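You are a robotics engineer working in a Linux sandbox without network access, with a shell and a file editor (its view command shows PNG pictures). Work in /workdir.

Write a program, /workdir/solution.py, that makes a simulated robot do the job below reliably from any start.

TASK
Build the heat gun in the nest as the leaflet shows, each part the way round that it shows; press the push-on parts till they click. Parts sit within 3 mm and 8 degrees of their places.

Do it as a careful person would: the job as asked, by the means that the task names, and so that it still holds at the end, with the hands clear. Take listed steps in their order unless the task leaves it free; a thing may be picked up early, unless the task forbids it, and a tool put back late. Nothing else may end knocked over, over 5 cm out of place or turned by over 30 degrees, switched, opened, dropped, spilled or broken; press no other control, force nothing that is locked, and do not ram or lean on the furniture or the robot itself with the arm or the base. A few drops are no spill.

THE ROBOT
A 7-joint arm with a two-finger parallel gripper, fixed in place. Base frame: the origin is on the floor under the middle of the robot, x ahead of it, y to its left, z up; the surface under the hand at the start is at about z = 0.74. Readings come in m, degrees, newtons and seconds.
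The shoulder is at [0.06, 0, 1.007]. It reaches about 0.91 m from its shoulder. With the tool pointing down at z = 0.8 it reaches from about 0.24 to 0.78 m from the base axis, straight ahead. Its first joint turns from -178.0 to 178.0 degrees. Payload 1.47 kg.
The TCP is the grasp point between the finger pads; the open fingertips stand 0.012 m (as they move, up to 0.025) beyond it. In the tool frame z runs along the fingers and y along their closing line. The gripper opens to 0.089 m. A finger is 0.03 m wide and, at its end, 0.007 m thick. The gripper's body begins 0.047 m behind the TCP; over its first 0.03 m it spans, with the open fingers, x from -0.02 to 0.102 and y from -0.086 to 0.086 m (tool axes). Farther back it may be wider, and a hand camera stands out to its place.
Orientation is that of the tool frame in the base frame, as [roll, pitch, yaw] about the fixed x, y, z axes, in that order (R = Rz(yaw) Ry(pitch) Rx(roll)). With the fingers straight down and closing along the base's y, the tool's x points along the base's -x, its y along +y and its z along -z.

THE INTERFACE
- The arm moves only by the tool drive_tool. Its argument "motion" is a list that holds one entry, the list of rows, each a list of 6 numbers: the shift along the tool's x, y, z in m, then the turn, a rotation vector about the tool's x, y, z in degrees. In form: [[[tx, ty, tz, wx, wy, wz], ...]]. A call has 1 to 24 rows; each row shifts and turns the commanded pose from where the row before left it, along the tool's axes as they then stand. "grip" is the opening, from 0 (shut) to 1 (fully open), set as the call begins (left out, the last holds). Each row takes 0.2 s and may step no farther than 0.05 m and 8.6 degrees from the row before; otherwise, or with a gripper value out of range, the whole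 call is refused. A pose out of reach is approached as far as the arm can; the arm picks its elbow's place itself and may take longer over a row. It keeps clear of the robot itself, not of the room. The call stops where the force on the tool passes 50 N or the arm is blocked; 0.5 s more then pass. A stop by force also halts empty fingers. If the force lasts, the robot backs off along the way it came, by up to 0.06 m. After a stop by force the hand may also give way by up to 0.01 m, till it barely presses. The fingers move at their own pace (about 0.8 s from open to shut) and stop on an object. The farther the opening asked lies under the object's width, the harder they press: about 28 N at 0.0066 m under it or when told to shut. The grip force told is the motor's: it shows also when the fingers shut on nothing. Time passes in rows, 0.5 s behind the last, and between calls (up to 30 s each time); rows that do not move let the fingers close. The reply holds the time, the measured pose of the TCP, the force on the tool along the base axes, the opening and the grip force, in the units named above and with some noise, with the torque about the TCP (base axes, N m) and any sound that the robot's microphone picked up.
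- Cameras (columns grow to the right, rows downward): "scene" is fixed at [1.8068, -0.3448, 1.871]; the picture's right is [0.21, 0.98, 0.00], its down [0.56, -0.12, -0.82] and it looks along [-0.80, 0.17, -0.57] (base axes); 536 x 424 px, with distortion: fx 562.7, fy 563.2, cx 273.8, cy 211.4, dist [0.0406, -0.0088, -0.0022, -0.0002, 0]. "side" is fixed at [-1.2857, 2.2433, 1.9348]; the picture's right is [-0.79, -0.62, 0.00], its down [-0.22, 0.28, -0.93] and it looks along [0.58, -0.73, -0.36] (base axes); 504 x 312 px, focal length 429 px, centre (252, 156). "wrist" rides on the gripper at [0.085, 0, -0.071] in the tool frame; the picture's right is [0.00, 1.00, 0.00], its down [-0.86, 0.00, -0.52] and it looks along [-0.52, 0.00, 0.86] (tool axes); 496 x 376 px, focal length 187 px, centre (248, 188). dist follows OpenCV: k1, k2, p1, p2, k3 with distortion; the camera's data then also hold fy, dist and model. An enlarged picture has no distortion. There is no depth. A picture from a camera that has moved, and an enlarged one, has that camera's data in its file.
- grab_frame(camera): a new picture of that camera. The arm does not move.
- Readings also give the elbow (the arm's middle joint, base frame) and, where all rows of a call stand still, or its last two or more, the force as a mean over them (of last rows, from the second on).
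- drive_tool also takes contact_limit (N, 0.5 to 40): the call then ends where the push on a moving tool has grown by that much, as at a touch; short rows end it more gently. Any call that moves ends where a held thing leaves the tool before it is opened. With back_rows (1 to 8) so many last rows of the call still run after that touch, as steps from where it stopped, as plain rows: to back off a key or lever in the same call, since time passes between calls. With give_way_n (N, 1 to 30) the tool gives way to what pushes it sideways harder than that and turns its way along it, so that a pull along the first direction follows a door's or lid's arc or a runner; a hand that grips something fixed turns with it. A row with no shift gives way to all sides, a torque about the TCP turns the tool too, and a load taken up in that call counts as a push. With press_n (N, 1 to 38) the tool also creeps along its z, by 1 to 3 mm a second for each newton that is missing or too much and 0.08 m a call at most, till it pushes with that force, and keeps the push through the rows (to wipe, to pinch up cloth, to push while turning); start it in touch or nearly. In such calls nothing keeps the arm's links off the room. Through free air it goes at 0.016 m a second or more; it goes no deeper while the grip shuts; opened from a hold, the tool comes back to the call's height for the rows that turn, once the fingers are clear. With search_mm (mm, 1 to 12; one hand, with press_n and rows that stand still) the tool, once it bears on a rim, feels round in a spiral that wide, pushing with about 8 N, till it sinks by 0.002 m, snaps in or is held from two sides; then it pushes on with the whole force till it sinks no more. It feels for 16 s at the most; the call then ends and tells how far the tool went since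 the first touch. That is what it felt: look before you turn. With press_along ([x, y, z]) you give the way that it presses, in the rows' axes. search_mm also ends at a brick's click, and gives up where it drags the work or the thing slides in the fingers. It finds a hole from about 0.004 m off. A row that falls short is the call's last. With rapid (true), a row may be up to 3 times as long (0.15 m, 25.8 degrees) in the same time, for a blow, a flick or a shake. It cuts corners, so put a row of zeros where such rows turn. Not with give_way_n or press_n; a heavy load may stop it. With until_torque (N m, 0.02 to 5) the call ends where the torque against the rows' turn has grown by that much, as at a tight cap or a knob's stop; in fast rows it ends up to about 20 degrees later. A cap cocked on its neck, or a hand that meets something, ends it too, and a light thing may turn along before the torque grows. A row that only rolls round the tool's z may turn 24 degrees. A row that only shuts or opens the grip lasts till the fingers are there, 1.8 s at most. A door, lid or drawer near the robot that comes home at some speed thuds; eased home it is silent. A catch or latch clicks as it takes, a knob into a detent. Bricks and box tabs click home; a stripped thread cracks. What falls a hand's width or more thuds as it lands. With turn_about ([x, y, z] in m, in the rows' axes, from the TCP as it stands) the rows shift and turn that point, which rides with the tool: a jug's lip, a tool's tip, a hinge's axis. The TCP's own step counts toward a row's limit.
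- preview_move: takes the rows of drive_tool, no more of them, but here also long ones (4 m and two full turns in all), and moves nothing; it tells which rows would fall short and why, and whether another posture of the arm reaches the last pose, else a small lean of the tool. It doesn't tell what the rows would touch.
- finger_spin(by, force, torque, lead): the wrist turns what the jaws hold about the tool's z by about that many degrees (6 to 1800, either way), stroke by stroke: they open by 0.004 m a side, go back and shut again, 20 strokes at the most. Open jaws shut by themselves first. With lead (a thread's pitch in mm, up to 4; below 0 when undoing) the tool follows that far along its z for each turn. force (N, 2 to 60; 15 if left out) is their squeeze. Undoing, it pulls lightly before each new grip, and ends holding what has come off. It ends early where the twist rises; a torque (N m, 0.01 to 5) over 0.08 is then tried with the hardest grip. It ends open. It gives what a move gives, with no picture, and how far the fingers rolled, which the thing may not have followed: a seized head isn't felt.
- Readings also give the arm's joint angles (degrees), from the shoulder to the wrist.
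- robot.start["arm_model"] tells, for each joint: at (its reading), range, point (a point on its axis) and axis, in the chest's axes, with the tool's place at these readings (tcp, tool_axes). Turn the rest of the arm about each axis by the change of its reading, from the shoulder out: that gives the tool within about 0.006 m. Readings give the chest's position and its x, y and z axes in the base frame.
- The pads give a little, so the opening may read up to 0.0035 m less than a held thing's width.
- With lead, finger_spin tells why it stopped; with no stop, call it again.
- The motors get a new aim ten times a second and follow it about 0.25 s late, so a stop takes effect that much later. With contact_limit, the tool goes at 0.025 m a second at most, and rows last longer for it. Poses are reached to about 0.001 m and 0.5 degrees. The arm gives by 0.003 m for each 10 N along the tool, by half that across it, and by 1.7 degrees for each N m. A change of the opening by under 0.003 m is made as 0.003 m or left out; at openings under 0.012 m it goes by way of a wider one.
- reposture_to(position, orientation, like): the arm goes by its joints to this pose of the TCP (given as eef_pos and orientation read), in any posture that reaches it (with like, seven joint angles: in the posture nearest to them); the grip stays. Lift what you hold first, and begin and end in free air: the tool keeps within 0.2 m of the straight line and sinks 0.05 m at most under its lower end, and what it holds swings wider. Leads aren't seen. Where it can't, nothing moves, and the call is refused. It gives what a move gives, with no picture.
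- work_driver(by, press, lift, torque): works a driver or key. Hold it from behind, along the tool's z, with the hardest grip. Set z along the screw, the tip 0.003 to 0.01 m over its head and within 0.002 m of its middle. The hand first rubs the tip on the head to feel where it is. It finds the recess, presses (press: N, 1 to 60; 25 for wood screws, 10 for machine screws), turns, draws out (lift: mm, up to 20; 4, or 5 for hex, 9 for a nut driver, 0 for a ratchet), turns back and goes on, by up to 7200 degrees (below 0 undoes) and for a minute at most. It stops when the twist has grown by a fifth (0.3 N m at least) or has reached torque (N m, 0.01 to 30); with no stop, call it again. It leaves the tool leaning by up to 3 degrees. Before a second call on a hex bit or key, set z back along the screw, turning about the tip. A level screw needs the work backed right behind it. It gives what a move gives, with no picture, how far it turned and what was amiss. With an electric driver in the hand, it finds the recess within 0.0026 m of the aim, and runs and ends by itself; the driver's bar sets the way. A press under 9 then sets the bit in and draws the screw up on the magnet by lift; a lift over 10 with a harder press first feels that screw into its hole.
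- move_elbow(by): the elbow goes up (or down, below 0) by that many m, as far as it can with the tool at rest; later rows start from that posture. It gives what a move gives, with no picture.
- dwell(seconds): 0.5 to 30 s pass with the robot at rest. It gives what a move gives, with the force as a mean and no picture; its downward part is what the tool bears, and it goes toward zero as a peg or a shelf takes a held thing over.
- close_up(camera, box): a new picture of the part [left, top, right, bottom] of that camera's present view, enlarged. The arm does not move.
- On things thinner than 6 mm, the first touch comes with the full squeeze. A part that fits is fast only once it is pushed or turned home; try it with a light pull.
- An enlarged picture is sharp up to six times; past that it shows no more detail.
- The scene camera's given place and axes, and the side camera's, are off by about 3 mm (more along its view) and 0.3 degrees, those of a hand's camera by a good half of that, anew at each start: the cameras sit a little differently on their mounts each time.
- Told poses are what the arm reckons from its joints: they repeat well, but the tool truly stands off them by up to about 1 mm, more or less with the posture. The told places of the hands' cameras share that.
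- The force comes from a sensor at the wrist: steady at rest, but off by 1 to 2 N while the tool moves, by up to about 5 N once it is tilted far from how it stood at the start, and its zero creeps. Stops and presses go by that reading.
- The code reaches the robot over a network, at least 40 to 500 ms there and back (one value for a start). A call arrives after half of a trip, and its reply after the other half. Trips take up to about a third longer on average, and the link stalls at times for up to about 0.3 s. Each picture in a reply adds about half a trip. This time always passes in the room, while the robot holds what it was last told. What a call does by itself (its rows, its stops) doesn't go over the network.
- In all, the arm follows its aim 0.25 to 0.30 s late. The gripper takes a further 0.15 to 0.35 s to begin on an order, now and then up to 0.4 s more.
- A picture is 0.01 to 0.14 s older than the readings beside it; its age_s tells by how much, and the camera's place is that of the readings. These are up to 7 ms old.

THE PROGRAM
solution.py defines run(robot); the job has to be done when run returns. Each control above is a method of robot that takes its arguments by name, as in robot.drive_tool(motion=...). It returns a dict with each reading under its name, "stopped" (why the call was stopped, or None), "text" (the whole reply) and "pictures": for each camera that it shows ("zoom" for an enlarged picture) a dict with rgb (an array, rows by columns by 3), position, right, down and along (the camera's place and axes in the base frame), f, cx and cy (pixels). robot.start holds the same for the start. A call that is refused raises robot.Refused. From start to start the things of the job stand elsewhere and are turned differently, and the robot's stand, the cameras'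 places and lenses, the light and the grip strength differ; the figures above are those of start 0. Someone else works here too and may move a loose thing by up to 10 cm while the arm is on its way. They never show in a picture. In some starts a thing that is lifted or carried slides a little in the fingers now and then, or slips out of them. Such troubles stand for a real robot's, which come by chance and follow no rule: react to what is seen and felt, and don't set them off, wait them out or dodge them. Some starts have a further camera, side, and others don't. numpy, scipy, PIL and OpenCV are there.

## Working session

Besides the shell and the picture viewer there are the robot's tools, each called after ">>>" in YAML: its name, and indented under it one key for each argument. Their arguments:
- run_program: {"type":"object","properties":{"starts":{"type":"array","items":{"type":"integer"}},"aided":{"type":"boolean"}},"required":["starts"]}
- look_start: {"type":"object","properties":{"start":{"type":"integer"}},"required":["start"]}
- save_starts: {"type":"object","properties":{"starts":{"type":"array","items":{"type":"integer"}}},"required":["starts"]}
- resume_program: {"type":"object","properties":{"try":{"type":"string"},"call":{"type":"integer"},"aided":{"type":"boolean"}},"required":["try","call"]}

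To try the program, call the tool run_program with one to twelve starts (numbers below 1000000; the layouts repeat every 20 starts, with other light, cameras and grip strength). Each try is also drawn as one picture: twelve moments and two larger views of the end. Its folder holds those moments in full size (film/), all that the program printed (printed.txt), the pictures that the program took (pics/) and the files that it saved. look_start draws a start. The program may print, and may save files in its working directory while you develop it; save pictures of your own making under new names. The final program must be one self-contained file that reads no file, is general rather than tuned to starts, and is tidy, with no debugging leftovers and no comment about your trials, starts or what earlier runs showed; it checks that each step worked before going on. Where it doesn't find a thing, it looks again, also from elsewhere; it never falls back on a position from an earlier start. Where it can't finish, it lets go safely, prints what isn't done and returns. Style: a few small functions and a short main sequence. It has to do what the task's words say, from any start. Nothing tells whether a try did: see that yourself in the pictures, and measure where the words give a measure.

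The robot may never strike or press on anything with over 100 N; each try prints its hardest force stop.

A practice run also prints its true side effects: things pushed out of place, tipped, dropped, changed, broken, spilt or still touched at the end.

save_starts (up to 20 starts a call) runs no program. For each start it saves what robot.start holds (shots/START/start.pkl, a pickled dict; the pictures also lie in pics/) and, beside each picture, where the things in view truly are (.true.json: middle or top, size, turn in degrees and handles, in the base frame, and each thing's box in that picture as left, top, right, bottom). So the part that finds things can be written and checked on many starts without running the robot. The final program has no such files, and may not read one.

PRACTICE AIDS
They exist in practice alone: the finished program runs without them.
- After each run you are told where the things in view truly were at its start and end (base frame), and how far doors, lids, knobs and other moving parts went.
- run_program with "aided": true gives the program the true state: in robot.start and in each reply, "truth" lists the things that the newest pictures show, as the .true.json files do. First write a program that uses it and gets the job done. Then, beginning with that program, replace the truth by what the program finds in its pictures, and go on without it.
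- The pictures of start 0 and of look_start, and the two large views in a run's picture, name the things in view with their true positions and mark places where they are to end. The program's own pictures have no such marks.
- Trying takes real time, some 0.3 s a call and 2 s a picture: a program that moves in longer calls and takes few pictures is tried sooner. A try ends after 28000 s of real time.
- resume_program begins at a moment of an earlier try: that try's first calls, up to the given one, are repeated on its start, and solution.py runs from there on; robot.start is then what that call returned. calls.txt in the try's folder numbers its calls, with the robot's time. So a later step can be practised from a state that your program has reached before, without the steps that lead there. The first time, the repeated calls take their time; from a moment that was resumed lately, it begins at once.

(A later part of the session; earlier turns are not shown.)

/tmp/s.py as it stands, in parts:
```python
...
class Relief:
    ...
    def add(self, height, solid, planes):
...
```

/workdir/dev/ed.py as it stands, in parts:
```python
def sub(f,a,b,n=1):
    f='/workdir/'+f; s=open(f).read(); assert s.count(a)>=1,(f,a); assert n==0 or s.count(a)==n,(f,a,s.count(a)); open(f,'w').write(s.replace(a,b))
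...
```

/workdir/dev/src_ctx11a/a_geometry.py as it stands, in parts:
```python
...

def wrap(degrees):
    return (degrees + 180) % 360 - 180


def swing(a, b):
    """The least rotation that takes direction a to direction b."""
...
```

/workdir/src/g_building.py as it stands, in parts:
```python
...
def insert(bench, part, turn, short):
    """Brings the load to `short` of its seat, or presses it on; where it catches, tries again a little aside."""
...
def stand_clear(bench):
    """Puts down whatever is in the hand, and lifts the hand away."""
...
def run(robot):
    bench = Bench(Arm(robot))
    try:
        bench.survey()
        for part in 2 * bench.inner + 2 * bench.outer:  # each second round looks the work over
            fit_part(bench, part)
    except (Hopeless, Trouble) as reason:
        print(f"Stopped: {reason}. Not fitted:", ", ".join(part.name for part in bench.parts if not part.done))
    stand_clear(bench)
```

```bash
cd /workdir && cat src/d_planning.py; cat src/*.py > /tmp/s.py; python - <<'E'
import ast,re,collections
s=open('/tmp/s.py').read(); t=ast.parse(s)
names=collections.Counter(re.findall(r'[A-Za-z_][A-Za-z_0-9]*',s))
d=set()
for n in ast.walk(t):
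    if isinstance(n,(ast.FunctionDef,ast.ClassDef)): d.add(n.name)
    elif isinstance(n,ast.Name) and isinstance(n.ctx,ast.Store): d.add(n.id)
    elif isinstance(n,ast.Attribute) and isinstance(n.ctx,ast.Store): d.add(n.attr)
    elif isinstance(n,ast.alias): d.add(n.asname or n.name)
print('used once:',[x for x in d if names[x]==1])
for f in ast.walk(t):
    if isinstance(f,ast.FunctionDef):
        st={n.id for n in ast.walk(f) if isinstance(n,ast.Name) and isinstance(n.ctx,ast.Store)}|{a.arg for a in f.args.args}
        ld={n.id for n in ast.walk(f) if isinstance(n,ast.Name) and isinstance(n.ctx,ast.Load)}
        if st-ld-{'_','self'}: print(f.name,st-ld-{'_','self'})
print(max(map(len,s.split('\n'))), sorted([(f.end_lineno-f.lineno,f.name) for f in ast.walk(t) if isinstance(f,ast.FunctionDef)])[-6:])
E
```

```text
# ---------------------------------------------------------------- planning

DOWN = pose(rx=180)
MARGINS = np.array([0.5, 1, 2, 4, 7])
Move = namedtuple("Move", "merit source grasp width spread goal short")
NO_MOVE = Move(-np.inf, *[None] * 6)


def skeleton(solid, step):
    """Points along a convex solid's edges."""
    return np.r_[solid, [edge[0] for edge in hull_edges(ConvexHull(solid), step)]]


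FINGER = np.r_[np.concatenate([skeleton(solid, step) for solid, step in zip(finger_solids(0)[::2], (3, 2.2, 4, 9))]) - finger_tip(0) * Z,
               grid(np.linspace(-8, 8, 5), (10.5,), (-8.3,))]
BODY = np.r_[grid(np.linspace(-22, 22, 7), np.linspace(-52, 52, 11), (-44,)),
             skeleton(np.r_[box(-22, 22, -52, 52, -50, -44), box(-36, 36, -58, 58, -120, -110)], 20),
             skeleton(lathe((48, -110), (52, -290), sides=8), 30), skeleton(box(68, 112, -20, 20, -108, -58), 12),
             skeleton(box(30, 80, -9, 9, -125, -85), 20)]


def hand(gap):
    """Points on the hand at an opening, in the tool's frame."""
    return np.concatenate([*paired(FINGER + [0, gap / 2, finger_tip(gap)]), BODY])


def open_gap(width, spread):
    return max(width + 2 * spread, 12.6)


class Relief:
    """A height map of the things around a place, in layers that are widened by each of MARGINS."""
    CELL, SIZE = 0.5, 1200

    def __init__(self, place, floor, things):
        self.corner = place[:2] - self.CELL * self.SIZE / 2
        height, layers = np.full((self.SIZE, self.SIZE), floor, np.float32), []
        for shape, T in things:
            for solid, planes in zip(placed(T, *shape.solids), shape.faces):
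                self.add(height, solid, planes @ inv(T))
        for cells in np.diff(np.r_[0, MARGINS]) / self.CELL:
            height = cv2.dilate(height, cv2.getStructuringElement(cv2.MORPH_ELLIPSE, (2 * int(cells) + 1,) * 2))
            layers.append(height)
        self.layers = np.array(layers)

    def add(self, height, solid, planes):
        cells = np.clip((solid[:, :2] - self.corner) / self.CELL + 0.5, 0, self.SIZE - 1).astype(int)
        (i0, j0), (i1, j1) = cells.min(0), cells.max(0) + 1
        x, y = self.corner[0] + self.CELL * np.arange(i0, i1)[:, None], self.corner[1] + self.CELL * np.arange(j0, j1)
        top, bottom = np.inf, -np.inf
        for a, b, c, d in planes:
            if c > -1e-4:
                top = np.minimum(top, -(a * x + b * y + d) / max(c, 1e-4))
            else:
                bottom = np.maximum(bottom, -(a * x + b * y + d) / c)
        height[i0:i1, j0:j1] = np.maximum(height[i0:i1, j0:j1], np.where(top >= bottom, top, 0))

    def overlap(self, tool, points, shifts=np.zeros((1, 3))):
        """How deep the tool's points sink into each layer (columns), for each shift along the tool's axes (rows)."""
        points, shifts = apply(tool, points), shifts @ tool[:3, :3].T
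        points = points[points[:, 2] + shifts[:, 2].min() < self.layers[-1, ::4, ::4].max() + 5]
        if not len(points):
            return np.full((len(shifts), len(MARGINS)), -5.0)
        cells = ((points[:, 1::-1] - self.corner[::-1]) / self.CELL).astype(np.float32) + (shifts[:, None, 1::-1] / self.CELL).astype(np.float32)
        heights = [(sample(layer, cells, cv2.INTER_NEAREST) - points[:, 2].astype(np.float32)).max(1) for layer in self.layers]
        return np.transpose(heights) - shifts[:, 2:]


def posture(tool, shoulder):
    """The tool's lean (two rotation-vector parts) and its twist, both seen from the shoulder's bearing."""
    local = pose(rz=-bearing(tool[:3, 3] - shoulder)) @ tool @ DOWN
    (xx, yx, zx), (xy, yy, zy), (_, _, zz) = local[:3, :3]
    lean = np.degrees(np.arctan2(np.hypot(zx, zy), zz)) / (np.hypot(zx, zy) + 1e-12)
    return np.array([-zy * lean, zx * lean, bearing((xx + yy, xy - yx))])


def from_posture(place, lean_and_twist, shoulder):
    rx, ry, twist = lean_and_twist
    return pose(*place, rz=bearing(place - shoulder)) @ pose(rx=rx, ry=ry) @ pose(rz=twist) @ DOWN


def strain(tool, shoulder):
    """How awkward a tool pose is for the arm; infinite if it is out of reach or the wrist would flip there."""
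    along, flange = tool[:3, 2], apply(tool, [0, 0, -247]) - shoulder
    out = unit(flange * [1, 1, 0])
    ahead = unit(out - (out @ along) * along)
    wrist = flange - 76 * ahead
    stretch = norm(wrist)
    if along[2] > -0.42 or stretch > 642 or wrist @ out < 85:
        return np.inf
    pitch = np.arcsin(wrist[2] / stretch) - np.arccos((351 ** 2 + stretch ** 2 - 298 ** 2) / (2 * 351 * stretch)) - 0.22
    bend = (np.cos(pitch) * out + np.sin(pitch) * Z) @ ahead
    sideways, outward, twist = posture(tool, shoulder)
    if bend < 0.12 or abs(twist) > 168 - 0.9 * abs(sideways):
        return np.inf
    return 0.06 * np.hypot(sideways, outward) + 0.003 * abs(twist) + 0.001 * max(0, stretch - 595) ** 2 + 4 * max(0, 0.45 - bend)


def pinches(part, width, turned, patch):
    """The shifts that bring a tool, turned like this, over a hold's faces, and how well each would hold."""
    points, centre, tip = apply(inv(turned), patch), apply(inv(turned), part.shape.centre), finger_tip(width)
    x, z = points[:, 0], points[:, 2]
    reach = (np.ptp(x) + 22) // 4
    shifts = grid(x.mean() + 2 * np.arange(-reach, reach + 1), (0,), z.min() - tip + np.r_[3:18:1.0, 18:32:2.0])
    across, behind = 15 - np.abs(x - shifts[:, :1]), tip - 1.5 + shifts[:, 2:] - z
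    depth = np.minimum(np.minimum(across, behind), np.minimum(37 - behind, (across + behind - 2) * 0.7))
    touch = (depth > 0.3) / np.maximum((depth > 0.3).sum(1, keepdims=True), 1)
    middle = touch @ points
    span = np.sqrt(12 * np.maximum(touch @ (points ** 2).sum(1) - (middle ** 2).sum(1), 0))
    depth = depth.max(1)
    quality = (np.minimum(depth, 10) - 3 * np.maximum(3 - depth, 0) + 0.3 * np.minimum(span, 22)
               - 0.04 * norm(middle - centre, axis=1) - 0.03 * np.abs(middle[:, 0] - shifts[:, 0]))
    return shifts[depth > 1.5], quality[depth > 1.5]


def pick_cost(relief, own, tool, width, shifts):
    """For each shift, the cost of closing the fingers there, and how far they can stand off the part before."""
    shut, spreads, costs = relief.overlap(tool, hand(width), shifts), np.array([6, 2.5]), []
    for spread in spreads:
        opened = hand(open_gap(width, spread))
        clear = (np.maximum(shut, relief.overlap(tool, opened, shifts)) < -1.2) & (own.overlap(tool, opened, shifts)[:, 1:2] < -0.8)
        costs.append(np.where(clear, 5 / MARGINS + 3 / spread, np.inf).min(1))
    return np.min(costs, 0), spreads[np.argmin(costs, 0)]


def release_cost(relief, tool, width, shifts, path, drop):
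    """For each shift, the cost of coming in by the path and letting go at most `drop` higher, and how much higher."""
    states = [(tool, open_gap(width, 2)), (tool, width), *[(pose(*offset) @ tool, width) for offset in path]]
    short = np.maximum(np.max([relief.overlap(T, hand(gap), shifts) for T, gap in states], axis=0) + 0.8, 0)
    costs = np.where(short <= drop, 0.7 * short + 2.5 / MARGINS, np.inf)
    return costs.min(1), short[np.arange(len(short)), costs.argmin(1)]


def plan_move(part, goals, here, there, shoulder, path=(), drop=0):
    """The best grasp that takes a part from where it is to one of the goals, given the reliefs at both ends."""
    def options(poses, tool, slant):
        costs = [(strain(T @ tool, shoulder) + 8 * abs(T[2] @ tool[:, 1]), i) for i, T in enumerate(poses)
                 if T[2] @ tool[:, 2] < -0.42 and abs(T[2] @ tool[:, 1]) < slant]
        return [(cost, poses[i]) for cost, i in sorted(costs) if cost < np.inf]

    own, best = Relief(part.centre, 0, [(part.shape, part.pose)]), NO_MOVE
    sources, ways = [part.pose @ T for T in part.alike], []
    for (width, frame, patch), tilt, flip in product(part.holds, range(0, 360, 10), (0, 180)):
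        turned = frame @ pose(ry=tilt) @ pose(rz=flip)
        middle = turned @ pose(*apply(inv(turned) @ frame, patch.mean(0)))
        ends = options(goals, middle, 0.3)
        starts = ends and options(sources, middle, 0.5)
        if starts:
            ways.append((starts[0][0] + ends[0][0], width, turned, apply(frame, patch), starts, ends))
    for rank, (_, width, turned, patch, starts, ends) in enumerate(sorted(ways, key=lambda way: way[0])):
        if best.width and rank > 30:
            break
        shifts, quality = pinches(part, width, turned, patch)
        level = min([source @ turned for source in sources], key=lambda tool: abs(tool[2, 1]) + tool[2, 2] / 9)
        quality[own.overlap(level, hand(width + 3), shifts)[:, 0] > -0.8] = -np.inf
        for (end, goal), (start, source) in product(ends[:3], starts[::len(starts) // 13 + 1]):
            keep = np.flatnonzero(quality - start - end - 2 > best.merit)
            if len(keep):
                cost, short = release_cost(there, goal @ turned, width, shifts[keep], path, drop)
                merit = quality[keep] - start - end - cost
                good = merit - 1.5 > best.merit
                keep, merit, short = keep[good], merit[good], short[good]
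            if len(keep):
                cost, spread = pick_cost(here, own, source @ turned, width, shifts[keep])
                i = np.argmax(merit - cost)
                move = Move(merit[i] - cost[i], source, turned @ pose(*shifts[keep[i]]), width, spread[i], goal, short[i])
                if move.merit > best.merit and max(strain(pose(z=z) @ T @ move.grasp, shoulder) for T in (source, goal) for z in (0, 110)) < np.inf:
                    best = move
    return best
used once: ['wrap', 'run']
167 [(19, 'take'), (22, 'thread_wheel'), (23, 'fit_part'), (23, 'sight'), (35, 'plan_move'), (45, 'gun_parts')]
```

```bash
cd /workdir && python - <<'E'
import sys; sys.path.insert(0,'dev')
from ed import *
sub('src/a_geometry.py','''def wrap(degrees):
    return (degrees + 180) % 360 - 180


''','')
sub('src/g_building.py','''if not part.done))
    stand_clear(bench)''','''if not part.done))
    finally:
        stand_clear(bench)''')
E
cat src/*.py > solution.py && python -m py_compile solution.py && python -c "import solution; print('ok')" && cp solution.py dev/final_054.py && tail -14 solution.py
```

```text
ok
            let_go(bench, 5)
        arm.line(pose(z=40) @ bench.raised(arm.aim))


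def run(robot):
    bench = Bench(Arm(robot))
    try:
        bench.survey()
        for part in 2 * bench.inner + 2 * bench.outer:  # each second round looks the work over
            fit_part(bench, part)
    except (Hopeless, Trouble) as reason:
        print(f"Stopped: {reason}. Not fitted:", ", ".join(part.name for part in bench.parts if not part.done))
    finally:
        stand_clear(bench)
```

>>> run_program:
  starts: [95,96,97,98,100,101,102,103,104,105,106,113]

```text
start 95: the program ran to its end; ended at 2784 s after 1023 calls; force stops 0; side effects: none; picture: runs/054_start95/film.png
truly, at the start (base frame, m): lower housing half middle [0.37, -0.13, 0.758], turned -93.0 degrees; air grille middle [0.555, -0.334, 0.774], turned 12.0 degrees; vane ring middle [0.563, -0.377, 0.774], turned 9.0 degrees; heater cartridge middle [0.616, -0.305, 0.772], turned 5.0 degrees; fan motor middle [0.343, -0.266, 0.767], turned -7.0 degrees; ceramic cutout middle [0.599, 0.228, 0.754], turned 179.0 degrees; trigger switch middle [0.33, 0.31, 0.754], turned -125.0 degrees; speed board middle [0.475, 0.606, 0.754], turned 124.0 degrees; block capacitor middle [0.27, 0.413, 0.754], turned -151.0 degrees; mains inlet middle [0.377, 0.391, 0.755], turned 164.0 degrees; trigger middle [0.421, 0.518, 0.751], turned -115.0 degrees; fan wheel middle [0.611, 0.082, 0.748], turned 76.0 degrees; upper housing half middle [0.595, 0.421, 0.759], turned 86.0 degrees; heat shield middle [0.542, -0.268, 0.778], turned -79.0 degrees; spot nozzle middle [0.651, -0.136, 0.755], turned 109.0 degrees; grip pad middle [0.435, -0.367, 0.745], turned -111.0 degrees
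truly, at the end (base frame, m): lower housing half middle [0.445, 0.105, 0.783], turned -90.0 degrees; air grille middle [0.516, 0.192, 0.793], turned -1.0 degrees; heater cartridge middle [0.515, 0.023, 0.794], turned 5.0 degrees; speed board middle [0.413, 0.13, 0.792], turned -105.0 degrees; mains inlet middle [0.363, 0.144, 0.793], turned -105.0 degrees; trigger middle [0.444, 0.104, 0.793], turned -100.0 degrees; upper housing half middle [0.445, 0.105, 0.813], turned -90.0 degrees; heat shield middle [0.515, 0.002, 0.793], turned 173.0 degrees; spot nozzle middle [0.516, -0.05, 0.792], turned 1.0 degrees; grip pad middle [0.427, 0.127, 0.819], turned -90.0 degrees; heat knob middle [0.515, 0.124, 0.83], turned 19.0 degrees; leaflet middle [0.821, 0.081, 0.873], turned -93.0 degrees
Mishap with the motor: the motor has left the fingers.
Mishap with the fan wheel: the fan wheel has left the fingers.
Mishap with the fan wheel: the fingers met something.
Mishap with the fan wheel: the fingers met something.
Mishap with the fan wheel: the fingers met something.
Mishap with the heat shield: the heat shield has left the fingers.
Mishap with the nozzle: the nozzle does not go in.

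start 96: the program ran to its end; ended at 1875 s after 671 calls; force stops 0; side effects: none; picture: runs/054_start96/film.png
truly, at the start (base frame, m): lower housing half middle [0.372, -0.125, 0.758], turned -96.0 degrees; air grille middle [0.629, -0.262, 0.774], turned -25.0 degrees; vane ring middle [0.61, -0.302, 0.774], turned -28.0 degrees; heater cartridge middle [0.696, -0.277, 0.772], turned -32.0 degrees; fan motor middle [0.285, -0.272, 0.767], turned 9.0 degrees; ceramic cutout middle [0.376, 0.297, 0.754], turned 59.0 degrees; trigger switch middle [0.311, 0.359, 0.754], turned 132.0 degrees; speed board middle [0.573, 0.295, 0.754], turned 112.0 degrees; block capacitor middle [0.474, 0.558, 0.754], turned 105.0 degrees; mains inlet middle [0.62, 0.103, 0.755], turned 144.0 degrees; trigger middle [0.26, 0.125, 0.751], turned -40.0 degrees; fan wheel middle [0.539, -0.073, 0.748], turned -145.0 degrees; upper housing half middle [0.485, 0.424, 0.759], turned -90.0 degrees; heat shield middle [0.659, -0.202, 0.778], turned -116.0 degrees; spot nozzle middle [0.477, -0.28, 0.755], turned -67.0 degrees; grip pad middle [0.324, -0.348, 0.745], turned -108.0 degrees
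truly, at the end (base frame, m): lower housing half middle [0.445, 0.104, 0.783], turned -90.0 degrees; trigger middle [0.443, 0.103, 0.793], turned -103.0 degrees; upper housing half middle [0.445, 0.104, 0.813], turned -90.0 degrees; heat shield middle [0.515, 0.002, 0.793], turned 48.0 degrees; spot nozzle middle [0.515, -0.051, 0.792], turned 0.0 degrees; grip pad middle [0.428, 0.126, 0.819], turned -90.0 degrees; heat knob middle [0.516, 0.123, 0.83], turned 99.0 degrees; leaflet middle [0.793, 0.159, 0.873], turned -91.0 degrees

start 97: the simulator could not run this start; take another

start 98: the program did not end by itself; ended at 88 s after 52 calls; force stops 0; side effects: none; picture: runs/054_start98/film.png
truly, at the start (base frame, m): lower housing half middle [0.402, -0.16, 0.758], turned -88.0 degrees; air grille middle [0.612, -0.322, 0.774], turned 14.0 degrees; vane ring middle [0.621, -0.365, 0.774], turned 11.0 degrees; heater cartridge middle [0.672, -0.291, 0.772], turned 7.0 degrees; fan motor middle [0.624, -0.04, 0.767], turned -5.0 degrees; ceramic cutout middle [0.391, 0.287, 0.754], turned 101.0 degrees; trigger switch middle [0.38, 0.212, 0.754], turned 102.0 degrees; speed board middle [0.612, 0.174, 0.754], turned 164.0 degrees; block capacitor middle [0.501, 0.255, 0.754], turned -179.0 degrees; mains inlet middle [0.318, 0.376, 0.755], turned -174.0 degrees; trigger middle [0.308, -0.02, 0.751], turned -78.0 degrees; fan wheel middle [0.303, -0.331, 0.748], turned 24.0 degrees; upper housing half middle [0.565, 0.412, 0.759], turned 160.0 degrees; heat shield middle [0.597, -0.257, 0.778], turned -77.0 degrees; spot nozzle middle [0.436, -0.36, 0.755], turned 174.0 degrees; grip pad middle [0.337, -0.453,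 0.745], turned 44.0 degrees
truly, at the end (base frame, m): lower housing half middle [0.402, -0.16, 0.758], turned -88.0 degrees; air grille middle [0.612, -0.322, 0.774], turned 14.0 degrees; vane ring middle [0.621, -0.365, 0.774], turned 11.0 degrees; heater cartridge middle [0.672, -0.291, 0.772], turned 7.0 degrees; fan motor middle [0.624, -0.04, 0.767], turned -5.0 degrees; ceramic cutout middle [0.391, 0.287, 0.754], turned 101.0 degrees; trigger switch middle [0.38, 0.212, 0.754], turned 102.0 degrees; speed board middle [0.612, 0.174, 0.754], turned 164.0 degrees; block capacitor middle [0.501, 0.255, 0.754], turned -179.0 degrees; mains inlet middle [0.318, 0.376, 0.755], turned -174.0 degrees; trigger middle [0.308, -0.02, 0.751], turned -78.0 degrees; fan wheel middle [0.303, -0.331, 0.748], turned 24.0 degrees; upper housing half middle [0.565, 0.412, 0.759], turned 160.0 degrees; heat shield middle [0.597, -0.257, 0.778], turned -77.0 degrees; spot nozzle middle [0.436, -0.36, 0.755], turned 174.0 degrees; heat knob middle [0.69, -0.441, 0.747], turned 143.0 degrees

start 100: the program ran to its end; ended at 1789 s after 681 calls; force stops 0; side effects: none; picture: runs/054_start100/film.png
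truly, at the start (base frame, m): lower housing half middle [0.522, -0.114, 0.758], turned 105.0 degrees; air grille middle [0.54, -0.386, 0.774], turned 5.0 degrees; vane ring middle [0.543, -0.43, 0.774], turned 2.0 degrees; heater cartridge middle [0.605, -0.365, 0.772], turned -2.0 degrees; fan motor middle [0.318, -0.278, 0.767], turned 133.0 degrees; ceramic cutout middle [0.484, 0.225, 0.754], turned 78.0 degrees; speed board middle [0.299, 0.216, 0.754], turned 143.0 degrees; mains inlet middle [0.441, 0.203, 0.755], turned 95.0 degrees; trigger middle [0.284, 0.05, 0.751], turned 57.0 degrees; fan wheel middle [0.318, -0.189, 0.748], turned -149.0 degrees; upper housing half middle [0.538, 0.389, 0.759], turned 109.0 degrees; heat shield middle [0.536, -0.319, 0.778], turned -86.0 degrees; spot nozzle middle [0.446, -0.515, 0.755], turned -49.0 degrees; grip pad middle [0.399, -0.367, 0.745], turned -49.0 degrees; heat knob middle [0.385, -0.268, 0.747], turned 172.0 degrees; parts rest middle [0.567, -0.369, 0.751], turned -86.0 degrees
truly, at the end (base frame, m): lower housing half middle [0.445, 0.054, 0.783], turned -90.0 degrees; trigger middle [0.443, 0.054, 0.793], turned -106.0 degrees; upper housing half middle [0.445, 0.054, 0.813], turned -90.0 degrees; heat shield middle [0.515, -0.048, 0.793], turned 112.0 degrees; spot nozzle middle [0.515, -0.101, 0.792], turned 1.0 degrees; grip pad middle [0.427, 0.076, 0.819], turned 90.0 degrees; heat knob middle [0.515, 0.074, 0.83], turned -127.0 degrees; leaflet middle [0.795, -0.025, 0.873], turned -87.0 degrees

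start 101: the program ran to its end; ended at 2092 s after 888 calls; force stops 0; side effects: none; picture: runs/054_start101/film.png
truly, at the start (base frame, m): lower housing half middle [0.343, -0.052, 0.758], turned 2.0 degrees; air grille middle [0.502, -0.233, 0.774], turned -3.0 degrees; vane ring middle [0.498, -0.277, 0.774], turned -6.0 degrees; heater cartridge middle [0.569, -0.222, 0.772], turned -10.0 degrees; fan motor middle [0.517, -0.395, 0.767], turned -123.0 degrees; ceramic cutout middle [0.292, 0.25, 0.754], turned -164.0 degrees; trigger switch middle [0.402, 0.446, 0.754], turned 118.0 degrees; speed board middle [0.368, 0.319, 0.754], turned -145.0 degrees; block capacitor middle [0.317, 0.549, 0.754], turned -23.0 degrees; mains inlet middle [0.553, 0.042, 0.755], turned -36.0 degrees; trigger middle [0.663, 0.333, 0.751], turned 5.0 degrees; fan wheel middle [0.702, -0.223, 0.748], turned -158.0 degrees; upper housing half middle [0.614, 0.534, 0.759], turned -1.0 degrees; heat shield middle [0.507, -0.166, 0.778], turned -94.0 degrees; spot nozzle middle [0.54, -0.074, 0.755], turned -149.0 degrees; grip pad middle [0.366, -0.376, 0.745], turned -153.0 degrees
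truly, at the end (base frame, m): lower housing half middle [0.444, 0.154, 0.783], turned -90.0 degrees; trigger middle [0.443, 0.154, 0.793], turned -103.0 degrees; upper housing half middle [0.444, 0.154, 0.813], turned -90.0 degrees; heat shield middle [0.515, 0.052, 0.793], turned 50.0 degrees; spot nozzle middle [0.515, -0.001, 0.792], turned 0.0 degrees; grip pad middle [0.427, 0.177, 0.819], turned -90.0 degrees; heat knob middle [0.515, 0.174, 0.83], turned 10.0 degrees; leaflet middle [0.822, 0.16, 0.873], turned -91.0 degrees; parts rest middle [0.531, -0.221, 0.751], turned -95.0 degrees
Mishap with the fan wheel: the lower half is not where it was.

start 102: the program ran to its end; ended at 1710 s after 500 calls; force stops 0; side effects: none; picture: runs/054_start102/film.png
truly, at the start (base frame, m): lower housing half middle [0.448, 0.148, 0.758], turned -52.0 degrees; air grille middle [0.738, 0.126, 0.774], turned 42.0 degrees; vane ring middle [0.766, 0.093, 0.774], turned 39.0 degrees; heater cartridge middle [0.778, 0.182, 0.772], turned 35.0 degrees; fan motor middle [0.648, -0.076, 0.767], turned 134.0 degrees; ceramic cutout middle [0.195, 0.253, 0.754], turned -149.0 degrees; trigger switch middle [0.146, 0.287, 0.754], turned 171.0 degrees; speed board middle [0.064, 0.495, 0.754], turned -160.0 degrees; block capacitor middle [0.138, 0.413, 0.754], turned 83.0 degrees; mains inlet middle [0.337, 0.558, 0.755], turned 140.0 degrees; trigger middle [-0.025, 0.527, 0.751], turned 13.0 degrees; fan wheel middle [0.747, -0.027, 0.748], turned 98.0 degrees; upper housing half middle [0.215, 0.723, 0.759], turned 69.0 degrees; heat shield middle [0.695, 0.178, 0.778], turned -49.0 degrees; spot nozzle middle [0.588, 0.048, 0.755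], turned -43.0 degrees; grip pad middle [0.614, -0.012, 0.745], turned 133.0 degrees
truly, at the end (base frame, m): lower housing half middle [0.346, 0.353, 0.783], turned -45.0 degrees; air grille middle [0.334, 0.465, 0.793], turned -117.0 degrees; vane ring middle [0.398, 0.399, 0.793], turned -135.0 degrees; heater cartridge middle [0.454, 0.345, 0.793], turned -135.0 degrees; fan motor middle [0.373, 0.425, 0.793], turned -135.0 degrees; ceramic cutout middle [0.195, 0.253, 0.754], turned -149.0 degrees; trigger switch middle [0.146, 0.287, 0.754], turned 171.0 degrees; speed board middle [0.064, 0.495, 0.754], turned -160.0 degrees; block capacitor middle [0.138, 0.413, 0.754], turned 83.0 degrees; mains inlet middle [0.337, 0.558, 0.755], turned 140.0 degrees; trigger middle [0.474, 0.066, 0.749], turned -74.0 degrees; fan wheel middle [0.356, 0.442, 0.793], turned -135.0 degrees; upper housing half middle [0.215, 0.723, 0.759], turned 69.0 degrees; heat shield middle [0.695, 0.178, 0.778], turned -75.0 degrees; spot nozzle middle [0.588, 0.048, 0.755], turned -43.0 degrees; grip pad middle [0.614, -0.012, 0.745], turned 133.0 degrees
Mishap with the trigger: the trigger is not where it was.
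Mishap with the trigger: the trigger has left the fingers.
Mishap with the trigger: the trigger has left the fingers.
Stopped: the trigger could not be fitted. Not fitted: trigger, switch, board, cutout, inlet, capacitor, upper half, heat shield, nozzle, knob, grip pad

start 103: the simulator could not run this start; take another

start 104: the program ran to its end; ended at 2118 s after 707 calls; force stops 0; side effects: none; picture: runs/054_start104/film.png
truly, at the start (base frame, m): lower housing half middle [0.386, -0.117, 0.758], turned -82.0 degrees; air grille middle [0.586, -0.314, 0.774], turned -16.0 degrees; vane ring middle [0.573, -0.356, 0.774], turned -19.0 degrees; heater cartridge middle [0.654, -0.318, 0.772], turned -23.0 degrees; fan motor middle [0.557, -0.164, 0.767], turned 13.0 degrees; ceramic cutout middle [0.608, 0.223, 0.754], turned -21.0 degrees; trigger switch middle [0.419, 0.266, 0.754], turned -111.0 degrees; speed board middle [0.369, 0.393, 0.754], turned 36.0 degrees; block capacitor middle [0.304, 0.382, 0.754], turned 77.0 degrees; mains inlet middle [0.671, 0.065, 0.755], turned 12.0 degrees; trigger middle [0.272, 0.079, 0.751], turned -138.0 degrees; fan wheel middle [0.562, -0.091, 0.748], turned 94.0 degrees; upper housing half middle [0.528, 0.417, 0.759], turned 171.0 degrees; heat shield middle [0.606, -0.25, 0.778], turned -107.0 degrees; spot nozzle middle [0.484, -0.436, 0.755], turned 1.0 degrees; grip pad middle [0.366, -0.292, 0.745], turned -57.0 degrees
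truly, at the end (base frame, m): lower housing half middle [0.445, 0.104, 0.783], turned -90.0 degrees; air grille middle [0.514, 0.193, 0.793], turned 0.0 degrees; heater cartridge middle [0.515, 0.022, 0.794], turned 15.0 degrees; trigger middle [0.443, 0.103, 0.793], turned -104.0 degrees; upper housing half middle [0.445, 0.104, 0.813], turned -90.0 degrees; heat shield middle [0.515, 0.002, 0.793], turned 28.0 degrees; spot nozzle middle [0.515, -0.051, 0.792], turned 0.0 degrees; grip pad middle [0.427, 0.126, 0.819], turned 90.0 degrees; heat knob middle [0.515, 0.124, 0.83], turned -40.0 degrees; leaflet middle [0.82, 0.115, 0.873], turned -89.0 degrees

start 105: the simulator could not run this start; take another

start 106: the simulator could not run this start; take another

start 113: the simulator could not run this start; take another
```

```bash
cd /workdir; ls -la runs | tail -14; for s in 98 97 103; do echo == $s; ls -la runs/054_start$s 2>/dev/null; cat runs/054_start$s/printed.txt; tail -5 runs/054_start$s/calls.txt; done; df -h /workdir /tmp; free -m; du -sh runs; ps aux --sort=-rss | head -5 | cut -c1-200
```

```text
drwxr-xr-x   4 agent agent 4096 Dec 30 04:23 052_start93
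drwxr-xr-x   4 agent agent 4096 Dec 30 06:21 053_start93
drwxr-xr-x   4 agent agent 4096 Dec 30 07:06 054_start100
drwxr-xr-x   4 agent agent 4096 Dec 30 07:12 054_start101
drwxr-xr-x   4 agent agent 4096 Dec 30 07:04 054_start102
drwxr-xr-x   4 agent agent 4096 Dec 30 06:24 054_start103
drwxr-xr-x   4 agent agent 4096 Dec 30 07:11 054_start104
drwxr-xr-x   4 agent agent 4096 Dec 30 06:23 054_start105
drwxr-xr-x   4 agent agent 4096 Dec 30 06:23 054_start106
drwxr-xr-x   4 agent agent 4096 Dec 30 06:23 054_start113
drwxr-xr-x   4 agent agent 4096 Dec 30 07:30 054_start95
drwxr-xr-x   4 agent agent 4096 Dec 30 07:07 054_start96
drwxr-xr-x   4 agent agent 4096 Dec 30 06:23 054_start97
drwxr-xr-x   4 agent agent 4096 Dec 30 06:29 054_start98
== 98
total 1380
drwxr-xr-x   4 agent agent    4096 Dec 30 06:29 .
drwxr-xr-x 140 agent agent    4096 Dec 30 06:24 ..
-rw-r--r--   1 agent agent     999 Jan  1  1970 calls.txt
drwxr-xr-x   2 agent agent    4096 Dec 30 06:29 film
-rw-r--r--   1 agent agent 1298694 Jan  1  1970 film.png
drwxr-xr-x   2 agent agent    4096 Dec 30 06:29 pics
-rw-r--r--   1 agent agent       0 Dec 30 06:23 printed.txt
-rw-r--r--   1 agent agent   87137 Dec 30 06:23 solution.py
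48 86.7 s drive_tool
49 86.9 s close_up
50 87.2 s close_up
51 87.5 s close_up
52 87.7 s close_up
== 97
total 104
drwxr-xr-x   4 agent agent  4096 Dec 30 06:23 .
drwxr-xr-x 140 agent agent  4096 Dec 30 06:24 ..
drwxr-xr-x   2 agent agent  4096 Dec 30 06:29 .link
drwxr-xr-x   2 agent agent  4096 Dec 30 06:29 pics
-rw-r--r--   1 agent agent     0 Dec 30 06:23 printed.txt
-rw-r--r--   1 agent agent 87137 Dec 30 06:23 solution.py
== 103
total 104
drwxr-xr-x   4 agent agent  4096 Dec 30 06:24 .
drwxr-xr-x 140 agent agent  4096 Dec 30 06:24 ..
drwxr-xr-x   2 agent agent  4096 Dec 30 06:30 .link
drwxr-xr-x   2 agent agent  4096 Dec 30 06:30 pics
-rw-r--r--   1 agent agent     0 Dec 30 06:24 printed.txt
-rw-r--r--   1 agent agent 87137 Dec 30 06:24 solution.py
Filesystem      Size  Used Avail Use% Mounted on
/dev/vda        252G   26G   56G  32% /
/dev/vda        252G   26G   56G  32% /
               total        used        free      shared  buff/cache   available
Mem:            3984         423        3395          13         450        3561
Swap:              0           0           0
25G	runs
USER       PID %CPU %MEM    VSZ   RSS TTY      STAT START   TIME COMMAND
root         1  0.5  0.3  67832 14808 ?        S<Ll Dec29   8:57 /process_api --firecracker-init --addr 0.0.0.0:2024 --max-ws-buffer-size 32768 --block-local-connections --log-vsock-port 5002 --contro
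agent     3989  0.0  0.1   7112  4232 ?        R    07:31   0:00 ps aux --sort=-rss
agent     3991  0.0  0.0   7696  3364 ?        S    07:31   0:00 cut -c1-200tail: cannot open 'runs/054_start97/calls.txt' for reading: No such file or directory
tail: cannot open 'runs/054_start103/calls.txt' for reading: No such file or directory
```

```bash
cd /workdir && ls runs/054_start102/pics | grep png | tr '\n' ' ' | tail -c 2200; echo; sed -n 300,500p runs/054_start102/calls.txt | awk '{printf "%s:%d%s ",$1,$2,substr($4,1,1)}'
```

```text
ng 010_zoom.png 011_zoom.png 012_zoom.png 013_zoom.png 016_zoom.png 017_zoom.png 018_zoom.png 019_zoom.png 022_zoom.png 023_zoom.png 024_zoom.png 025_zoom.png 028_zoom.png 029_zoom.png 030_zoom.png 031_zoom.png 034_zoom.png 035_zoom.png 036_zoom.png 037_zoom.png 040_zoom.png 041_zoom.png 042_zoom.png 043_zoom.png 047_zoom.png 048_zoom.png 050_zoom.png 051_zoom.png 054_zoom.png 055_zoom.png 056_zoom.png 057_zoom.png 060_zoom.png 061_zoom.png 062_zoom.png 063_zoom.png 066_zoom.png 068_zoom.png 069_zoom.png 070_zoom.png 074_zoom.png 077_zoom.png 080_zoom.png 082_zoom.png 085_zoom.png 087_zoom.png 090_zoom.png 093_zoom.png 095_zoom.png 098_zoom.png 101_zoom.png 103_zoom.png 105_zoom.png 111_zoom.png 113_zoom.png 125_zoom.png 126_zoom.png 128_zoom.png 129_zoom.png 140_zoom.png 142_zoom.png 146_zoom.png 148_zoom.png 157_zoom.png 158_zoom.png 160_zoom.png 161_zoom.png 169_zoom.png 171_zoom.png 176_zoom.png 178_zoom.png 188_zoom.png 189_zoom.png 191_zoom.png 192_zoom.png 203_zoom.png 205_zoom.png 208_zoom.png 210_zoom.png 222_zoom.png 223_zoom.png 226_zoom.png 227_zoom.png 237_zoom.png 239_zoom.png 242_zoom.png 244_zoom.png 251_zoom.png 257_zoom.png 259_zoom.png 266_zoom.png 267_zoom.png 269_zoom.png 270_zoom.png 273_zoom.png 274_zoom.png 281_zoom.png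 283_zoom.png 287_zoom.png 289_zoom.png 299_zoom.png 301_zoom.png 308_zoom.png 310_zoom.png 312_zoom.png 315_zoom.png 317_zoom.png 319_zoom.png 329_zoom.png 330_zoom.png 333_zoom.png 334_zoom.png 343_zoom.png 345_zoom.png 347_zoom.png 349_zoom.png 353_zoom.png 356_zoom.png 358_zoom.png 360_zoom.png 362_zoom.png 364_zoom.png 366_zoom.png 368_zoom.png 370_zoom.png 374_zoom.png 376_zoom.png 388_zoom.png 390_zoom.png 392_zoom.png 394_zoom.png 396_zoom.png 399_zoom.png 401_zoom.png 403_zoom.png 405_zoom.png 408_zoom.png 410_zoom.png 421_zoom.png 426_zoom.png 428_zoom.png 430_zoom.png 432_zoom.png 434_zoom.png 436_zoom.png 438_zoom.png 440_zoom.png 442_zoom.png 445_zoom.png 447_zoom.png 449_zoom.png 451_zoom.png 453_zoom.png 462_zoom.png 468_zoom.png 470_zoom.png 480_zoom.png 485_zoom.png 487_zoom.png 498_zoom.png 503_zoom.png 505_zoom.png 515_zoom.png 521_zoom.png 523_zoom.png 530_zoom.png 535_zoom.png 537_zoom.png 544_zoom.png 
300:1033d 301:1035d 302:1037d 303:1040d 304:1041c 305:1044d 306:1045c 307:1051d 308:1051c 309:1055d 310:1055c 311:1059d 312:1060d 313:1064d 314:1064c 315:1071d 316:1071c 317:1076d 318:1077c 319:1082d 320:1082c 321:1087d 322:1088c 323:1109d 324:1110c 325:1115d 326:1115c 327:1120d 328:1121c 329:1126d 330:1126c 331:1147d 332:1149d 333:1150c 334:1153d 335:1154c 336:1156d 337:1158d 338:1160d 339:1161d 340:1163d 341:1166d 342:1167d 343:1171d 344:1173d 345:1175d 346:1179d 347:1179c 348:1186d 349:1186c 350:1191d 351:1192c 352:1197d 353:1197c 354:1202d 355:1203c 356:1219d 357:1220c 358:1225d 359:1225c 360:1230d 361:1231c 362:1236d 363:1236c 364:1268d 365:1270d 366:1270c 367:1274d 368:1274c 369:1277d 370:1279d 371:1280d 372:1282d 373:1285d 374:1287d 375:1294d 376:1300d 377:1304d 378:1305c 379:1309d 380:1311d 381:1313d 382:1318d 383:1318c 384:1321d 385:1322c 386:1330d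 387:1331c 388:1334d 389:1334c 390:1338d 391:1338c 392:1341d 393:1342c 394:1345d 395:1345c 396:1348d 397:1349c 398:1352d 399:1353c 400:1356d 401:1356c 402:1359d 403:1360c 404:1363d 405:1363c 406:1385d 407:1386c 408:1389d 409:1390c 410:1392d 411:1394d 412:1396d 413:1397d 414:1401d 415:1403d 416:1410d 417:1415d 418:1415c 419:1420d 420:1422d 421:1439d 422:1441d 423:1442c 424:1445d 425:1446c 426:1448d 427:1450d 428:1452d 429:1453d 430:1456d 431:1458d 432:1464d 433:1470d 434:1472d 435:1473c 436:1477d 437:1479d 438:1497d 439:1500d 440:1500c 441:1504d 442:1504c 443:1507d 444:1508d 445:1510d 446:1512d 447:1514d 448:1517d 449:1519d 450:1525d 451:1531d 452:1532c 453:1536d 454:1538d 455:1554d 456:1556d 457:1557c 458:1562d 459:1563c 460:1565d 461:1567d 462:1569d 463:1570d 464:1572d 465:1575d 466:1577d 467:1583d 468:1588d 469:1589c 470:1593d 471:1595d 472:1617d 473:1620d 474:1620c 475:1624d 476:1624c 477:1627d 478:1628d 479:1632d 480:1634d 481:1640d 482:1646d 483:1647c 484:1651d 485:1653d 486:1667d 487:1670d 488:1670c 489:1673d 490:1674c 491:1676d 492:1679d 493:1681d 494:1688d 495:1694d 496:1696d 497:1696c 498:1699d 499:1705d 500:1709d 
```

View /workdir/v/a.png

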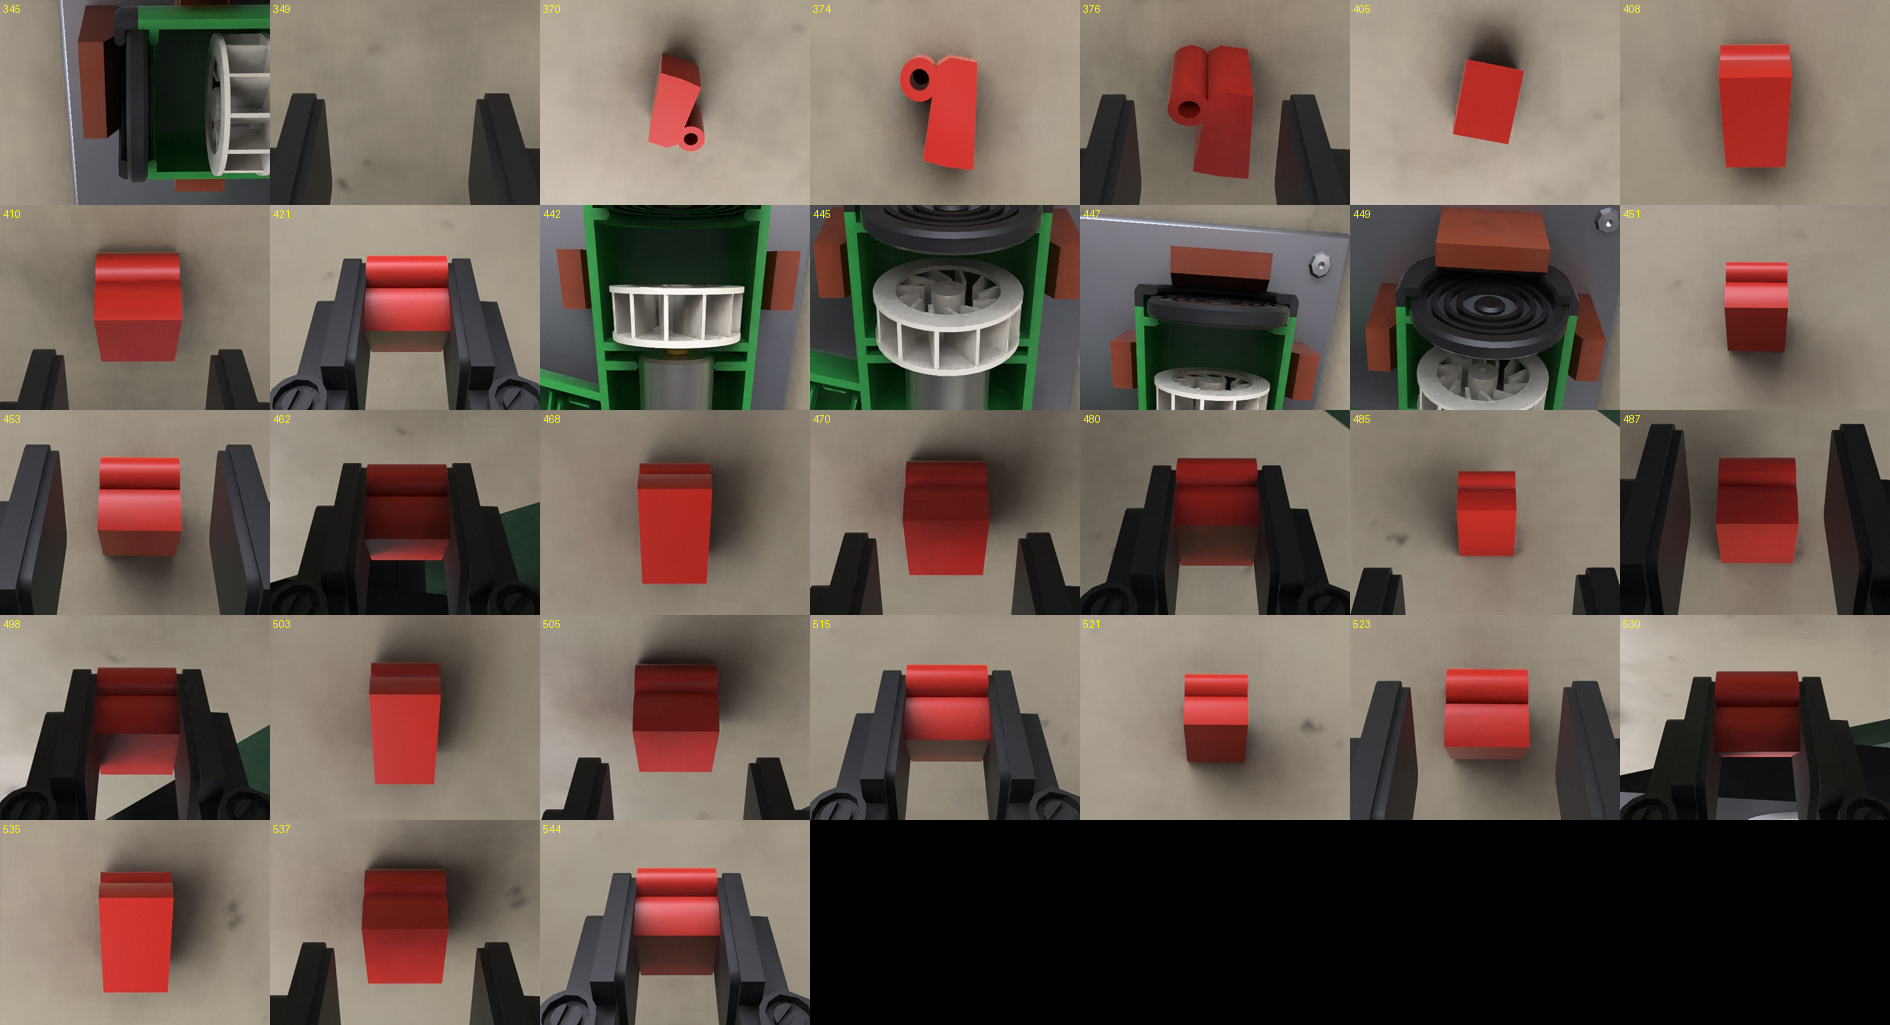

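```bash
cd /workdir && cat dev/t28.py; ls dev | tr '\n' ' '; ls runs | grep -E "start(2|22|42|62|82)$"
```

```text
"""turning chains from every stable rest"""
from gv import *
import sys,gun
class A: shoulder=np.array([60,0,1007.]); load=None
def bench_for(name):
    b=Bench(A()); b.nest.pose=pose(515,200,794,rz=-90); b.leaflet.pose=pose(800,100,740)
    b.top=np.zeros((1000,800),bool); b.top[(1000-650)//2:(1000+750)//2,(500+230)//2:(500+900)//2]=True
    for p in b.parts:
        if p.name==name: return b,p
        p.pose=b.nest.pose@p.seat; p.seated=True
def stable(p):
    out=[]
    rng=np.random.default_rng(0)
    for u in unit(rng.normal(size=(400,3))):
        r=settled(p.shape,swing(u,Z)); up=r[2,:3]
        for o in out:
            if min(angle((a[:3,:3]@up),o[0][2,:3]) for a in p.alike)<9: o[1]+=1; break
        else: out.append([r,1])
    return sorted(out,key=lambda o:-o[1])
if __name__=='__main__':
  for name in sys.argv[1:] or [p.name for p in gun_parts()]:
    b,p=bench_for(name)
    for r,n in stable(p):
        known=min(angle((a[:3,:3]@r[2,:3]),q[2,:3]) for a in p.alike for q in p.rests)<9
        if n<14 or 'half' in name and not known: continue
        out=f'{name} up{r[2,:3].round(2)} {n/4:.0f}% {"" if known else "UNMODELLED"}:'
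        p.pose=pose(430,-200,740,rz=37)@pose(*-apply(r,p.shape.centre)[:2])@r; t=time.time()
        for k in range(5):
            m=plan_seating(b,p); u=plan_turning(b,p,24) if m.merit<1 else NO_MOVE
            if m.merit>u.merit: out+=f' seat m{m.merit:.1f} w{m.width} sh{m.short:.1f}'; break
            if u is NO_MOVE: out+=' NO PICK'; break
            p.pose=pose(*apply(u.goal,p.shape.centre)[:2],740)@settled(p.shape,u.goal); out+=f' ->{p.pose[2,:3].round(1)} tip{angle(p.pose[2,:3],u.goal[2,:3]):.0f} m{u.merit:.1f}'
        else: out+=' LOOP!!!'
        print(out,f'{time.time()-t:.0f}s',flush=True)
__pycache__ core.py dbg.py dv.py e1.py e2.py e3.py e4.py e5.py e6.py ed.py final_049.py final_054.py gun.py gv.py ins.py lg lib0.py lib1.py mk.py mont.py pf.py probe_knob.py sheet.py show.py src_ctx10a src_ctx11a src_ctx4 src_ctx5 src_ctx6 src_ctx7 src_ctx8a src_ctx9a src_ctx9b t1.py t10.py t11.py t12.py t13.py t14.py t15.py t16.py t17.py t18.py t19.py t2.py t20.py t21.py t22.py t23.py t24.py t25.py t26.py t27.py t28.py t29.py t3.py t30.py t31.py t32.py t33.py t34.py t35.py t36.py t37.py t4.py t5.py t6.py t7.py t8.py t9.py tr.py wrapper.py wx.py 011_start2
027_start2
028_start2
036_start2
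044_start62
046_start82
047_start82
```

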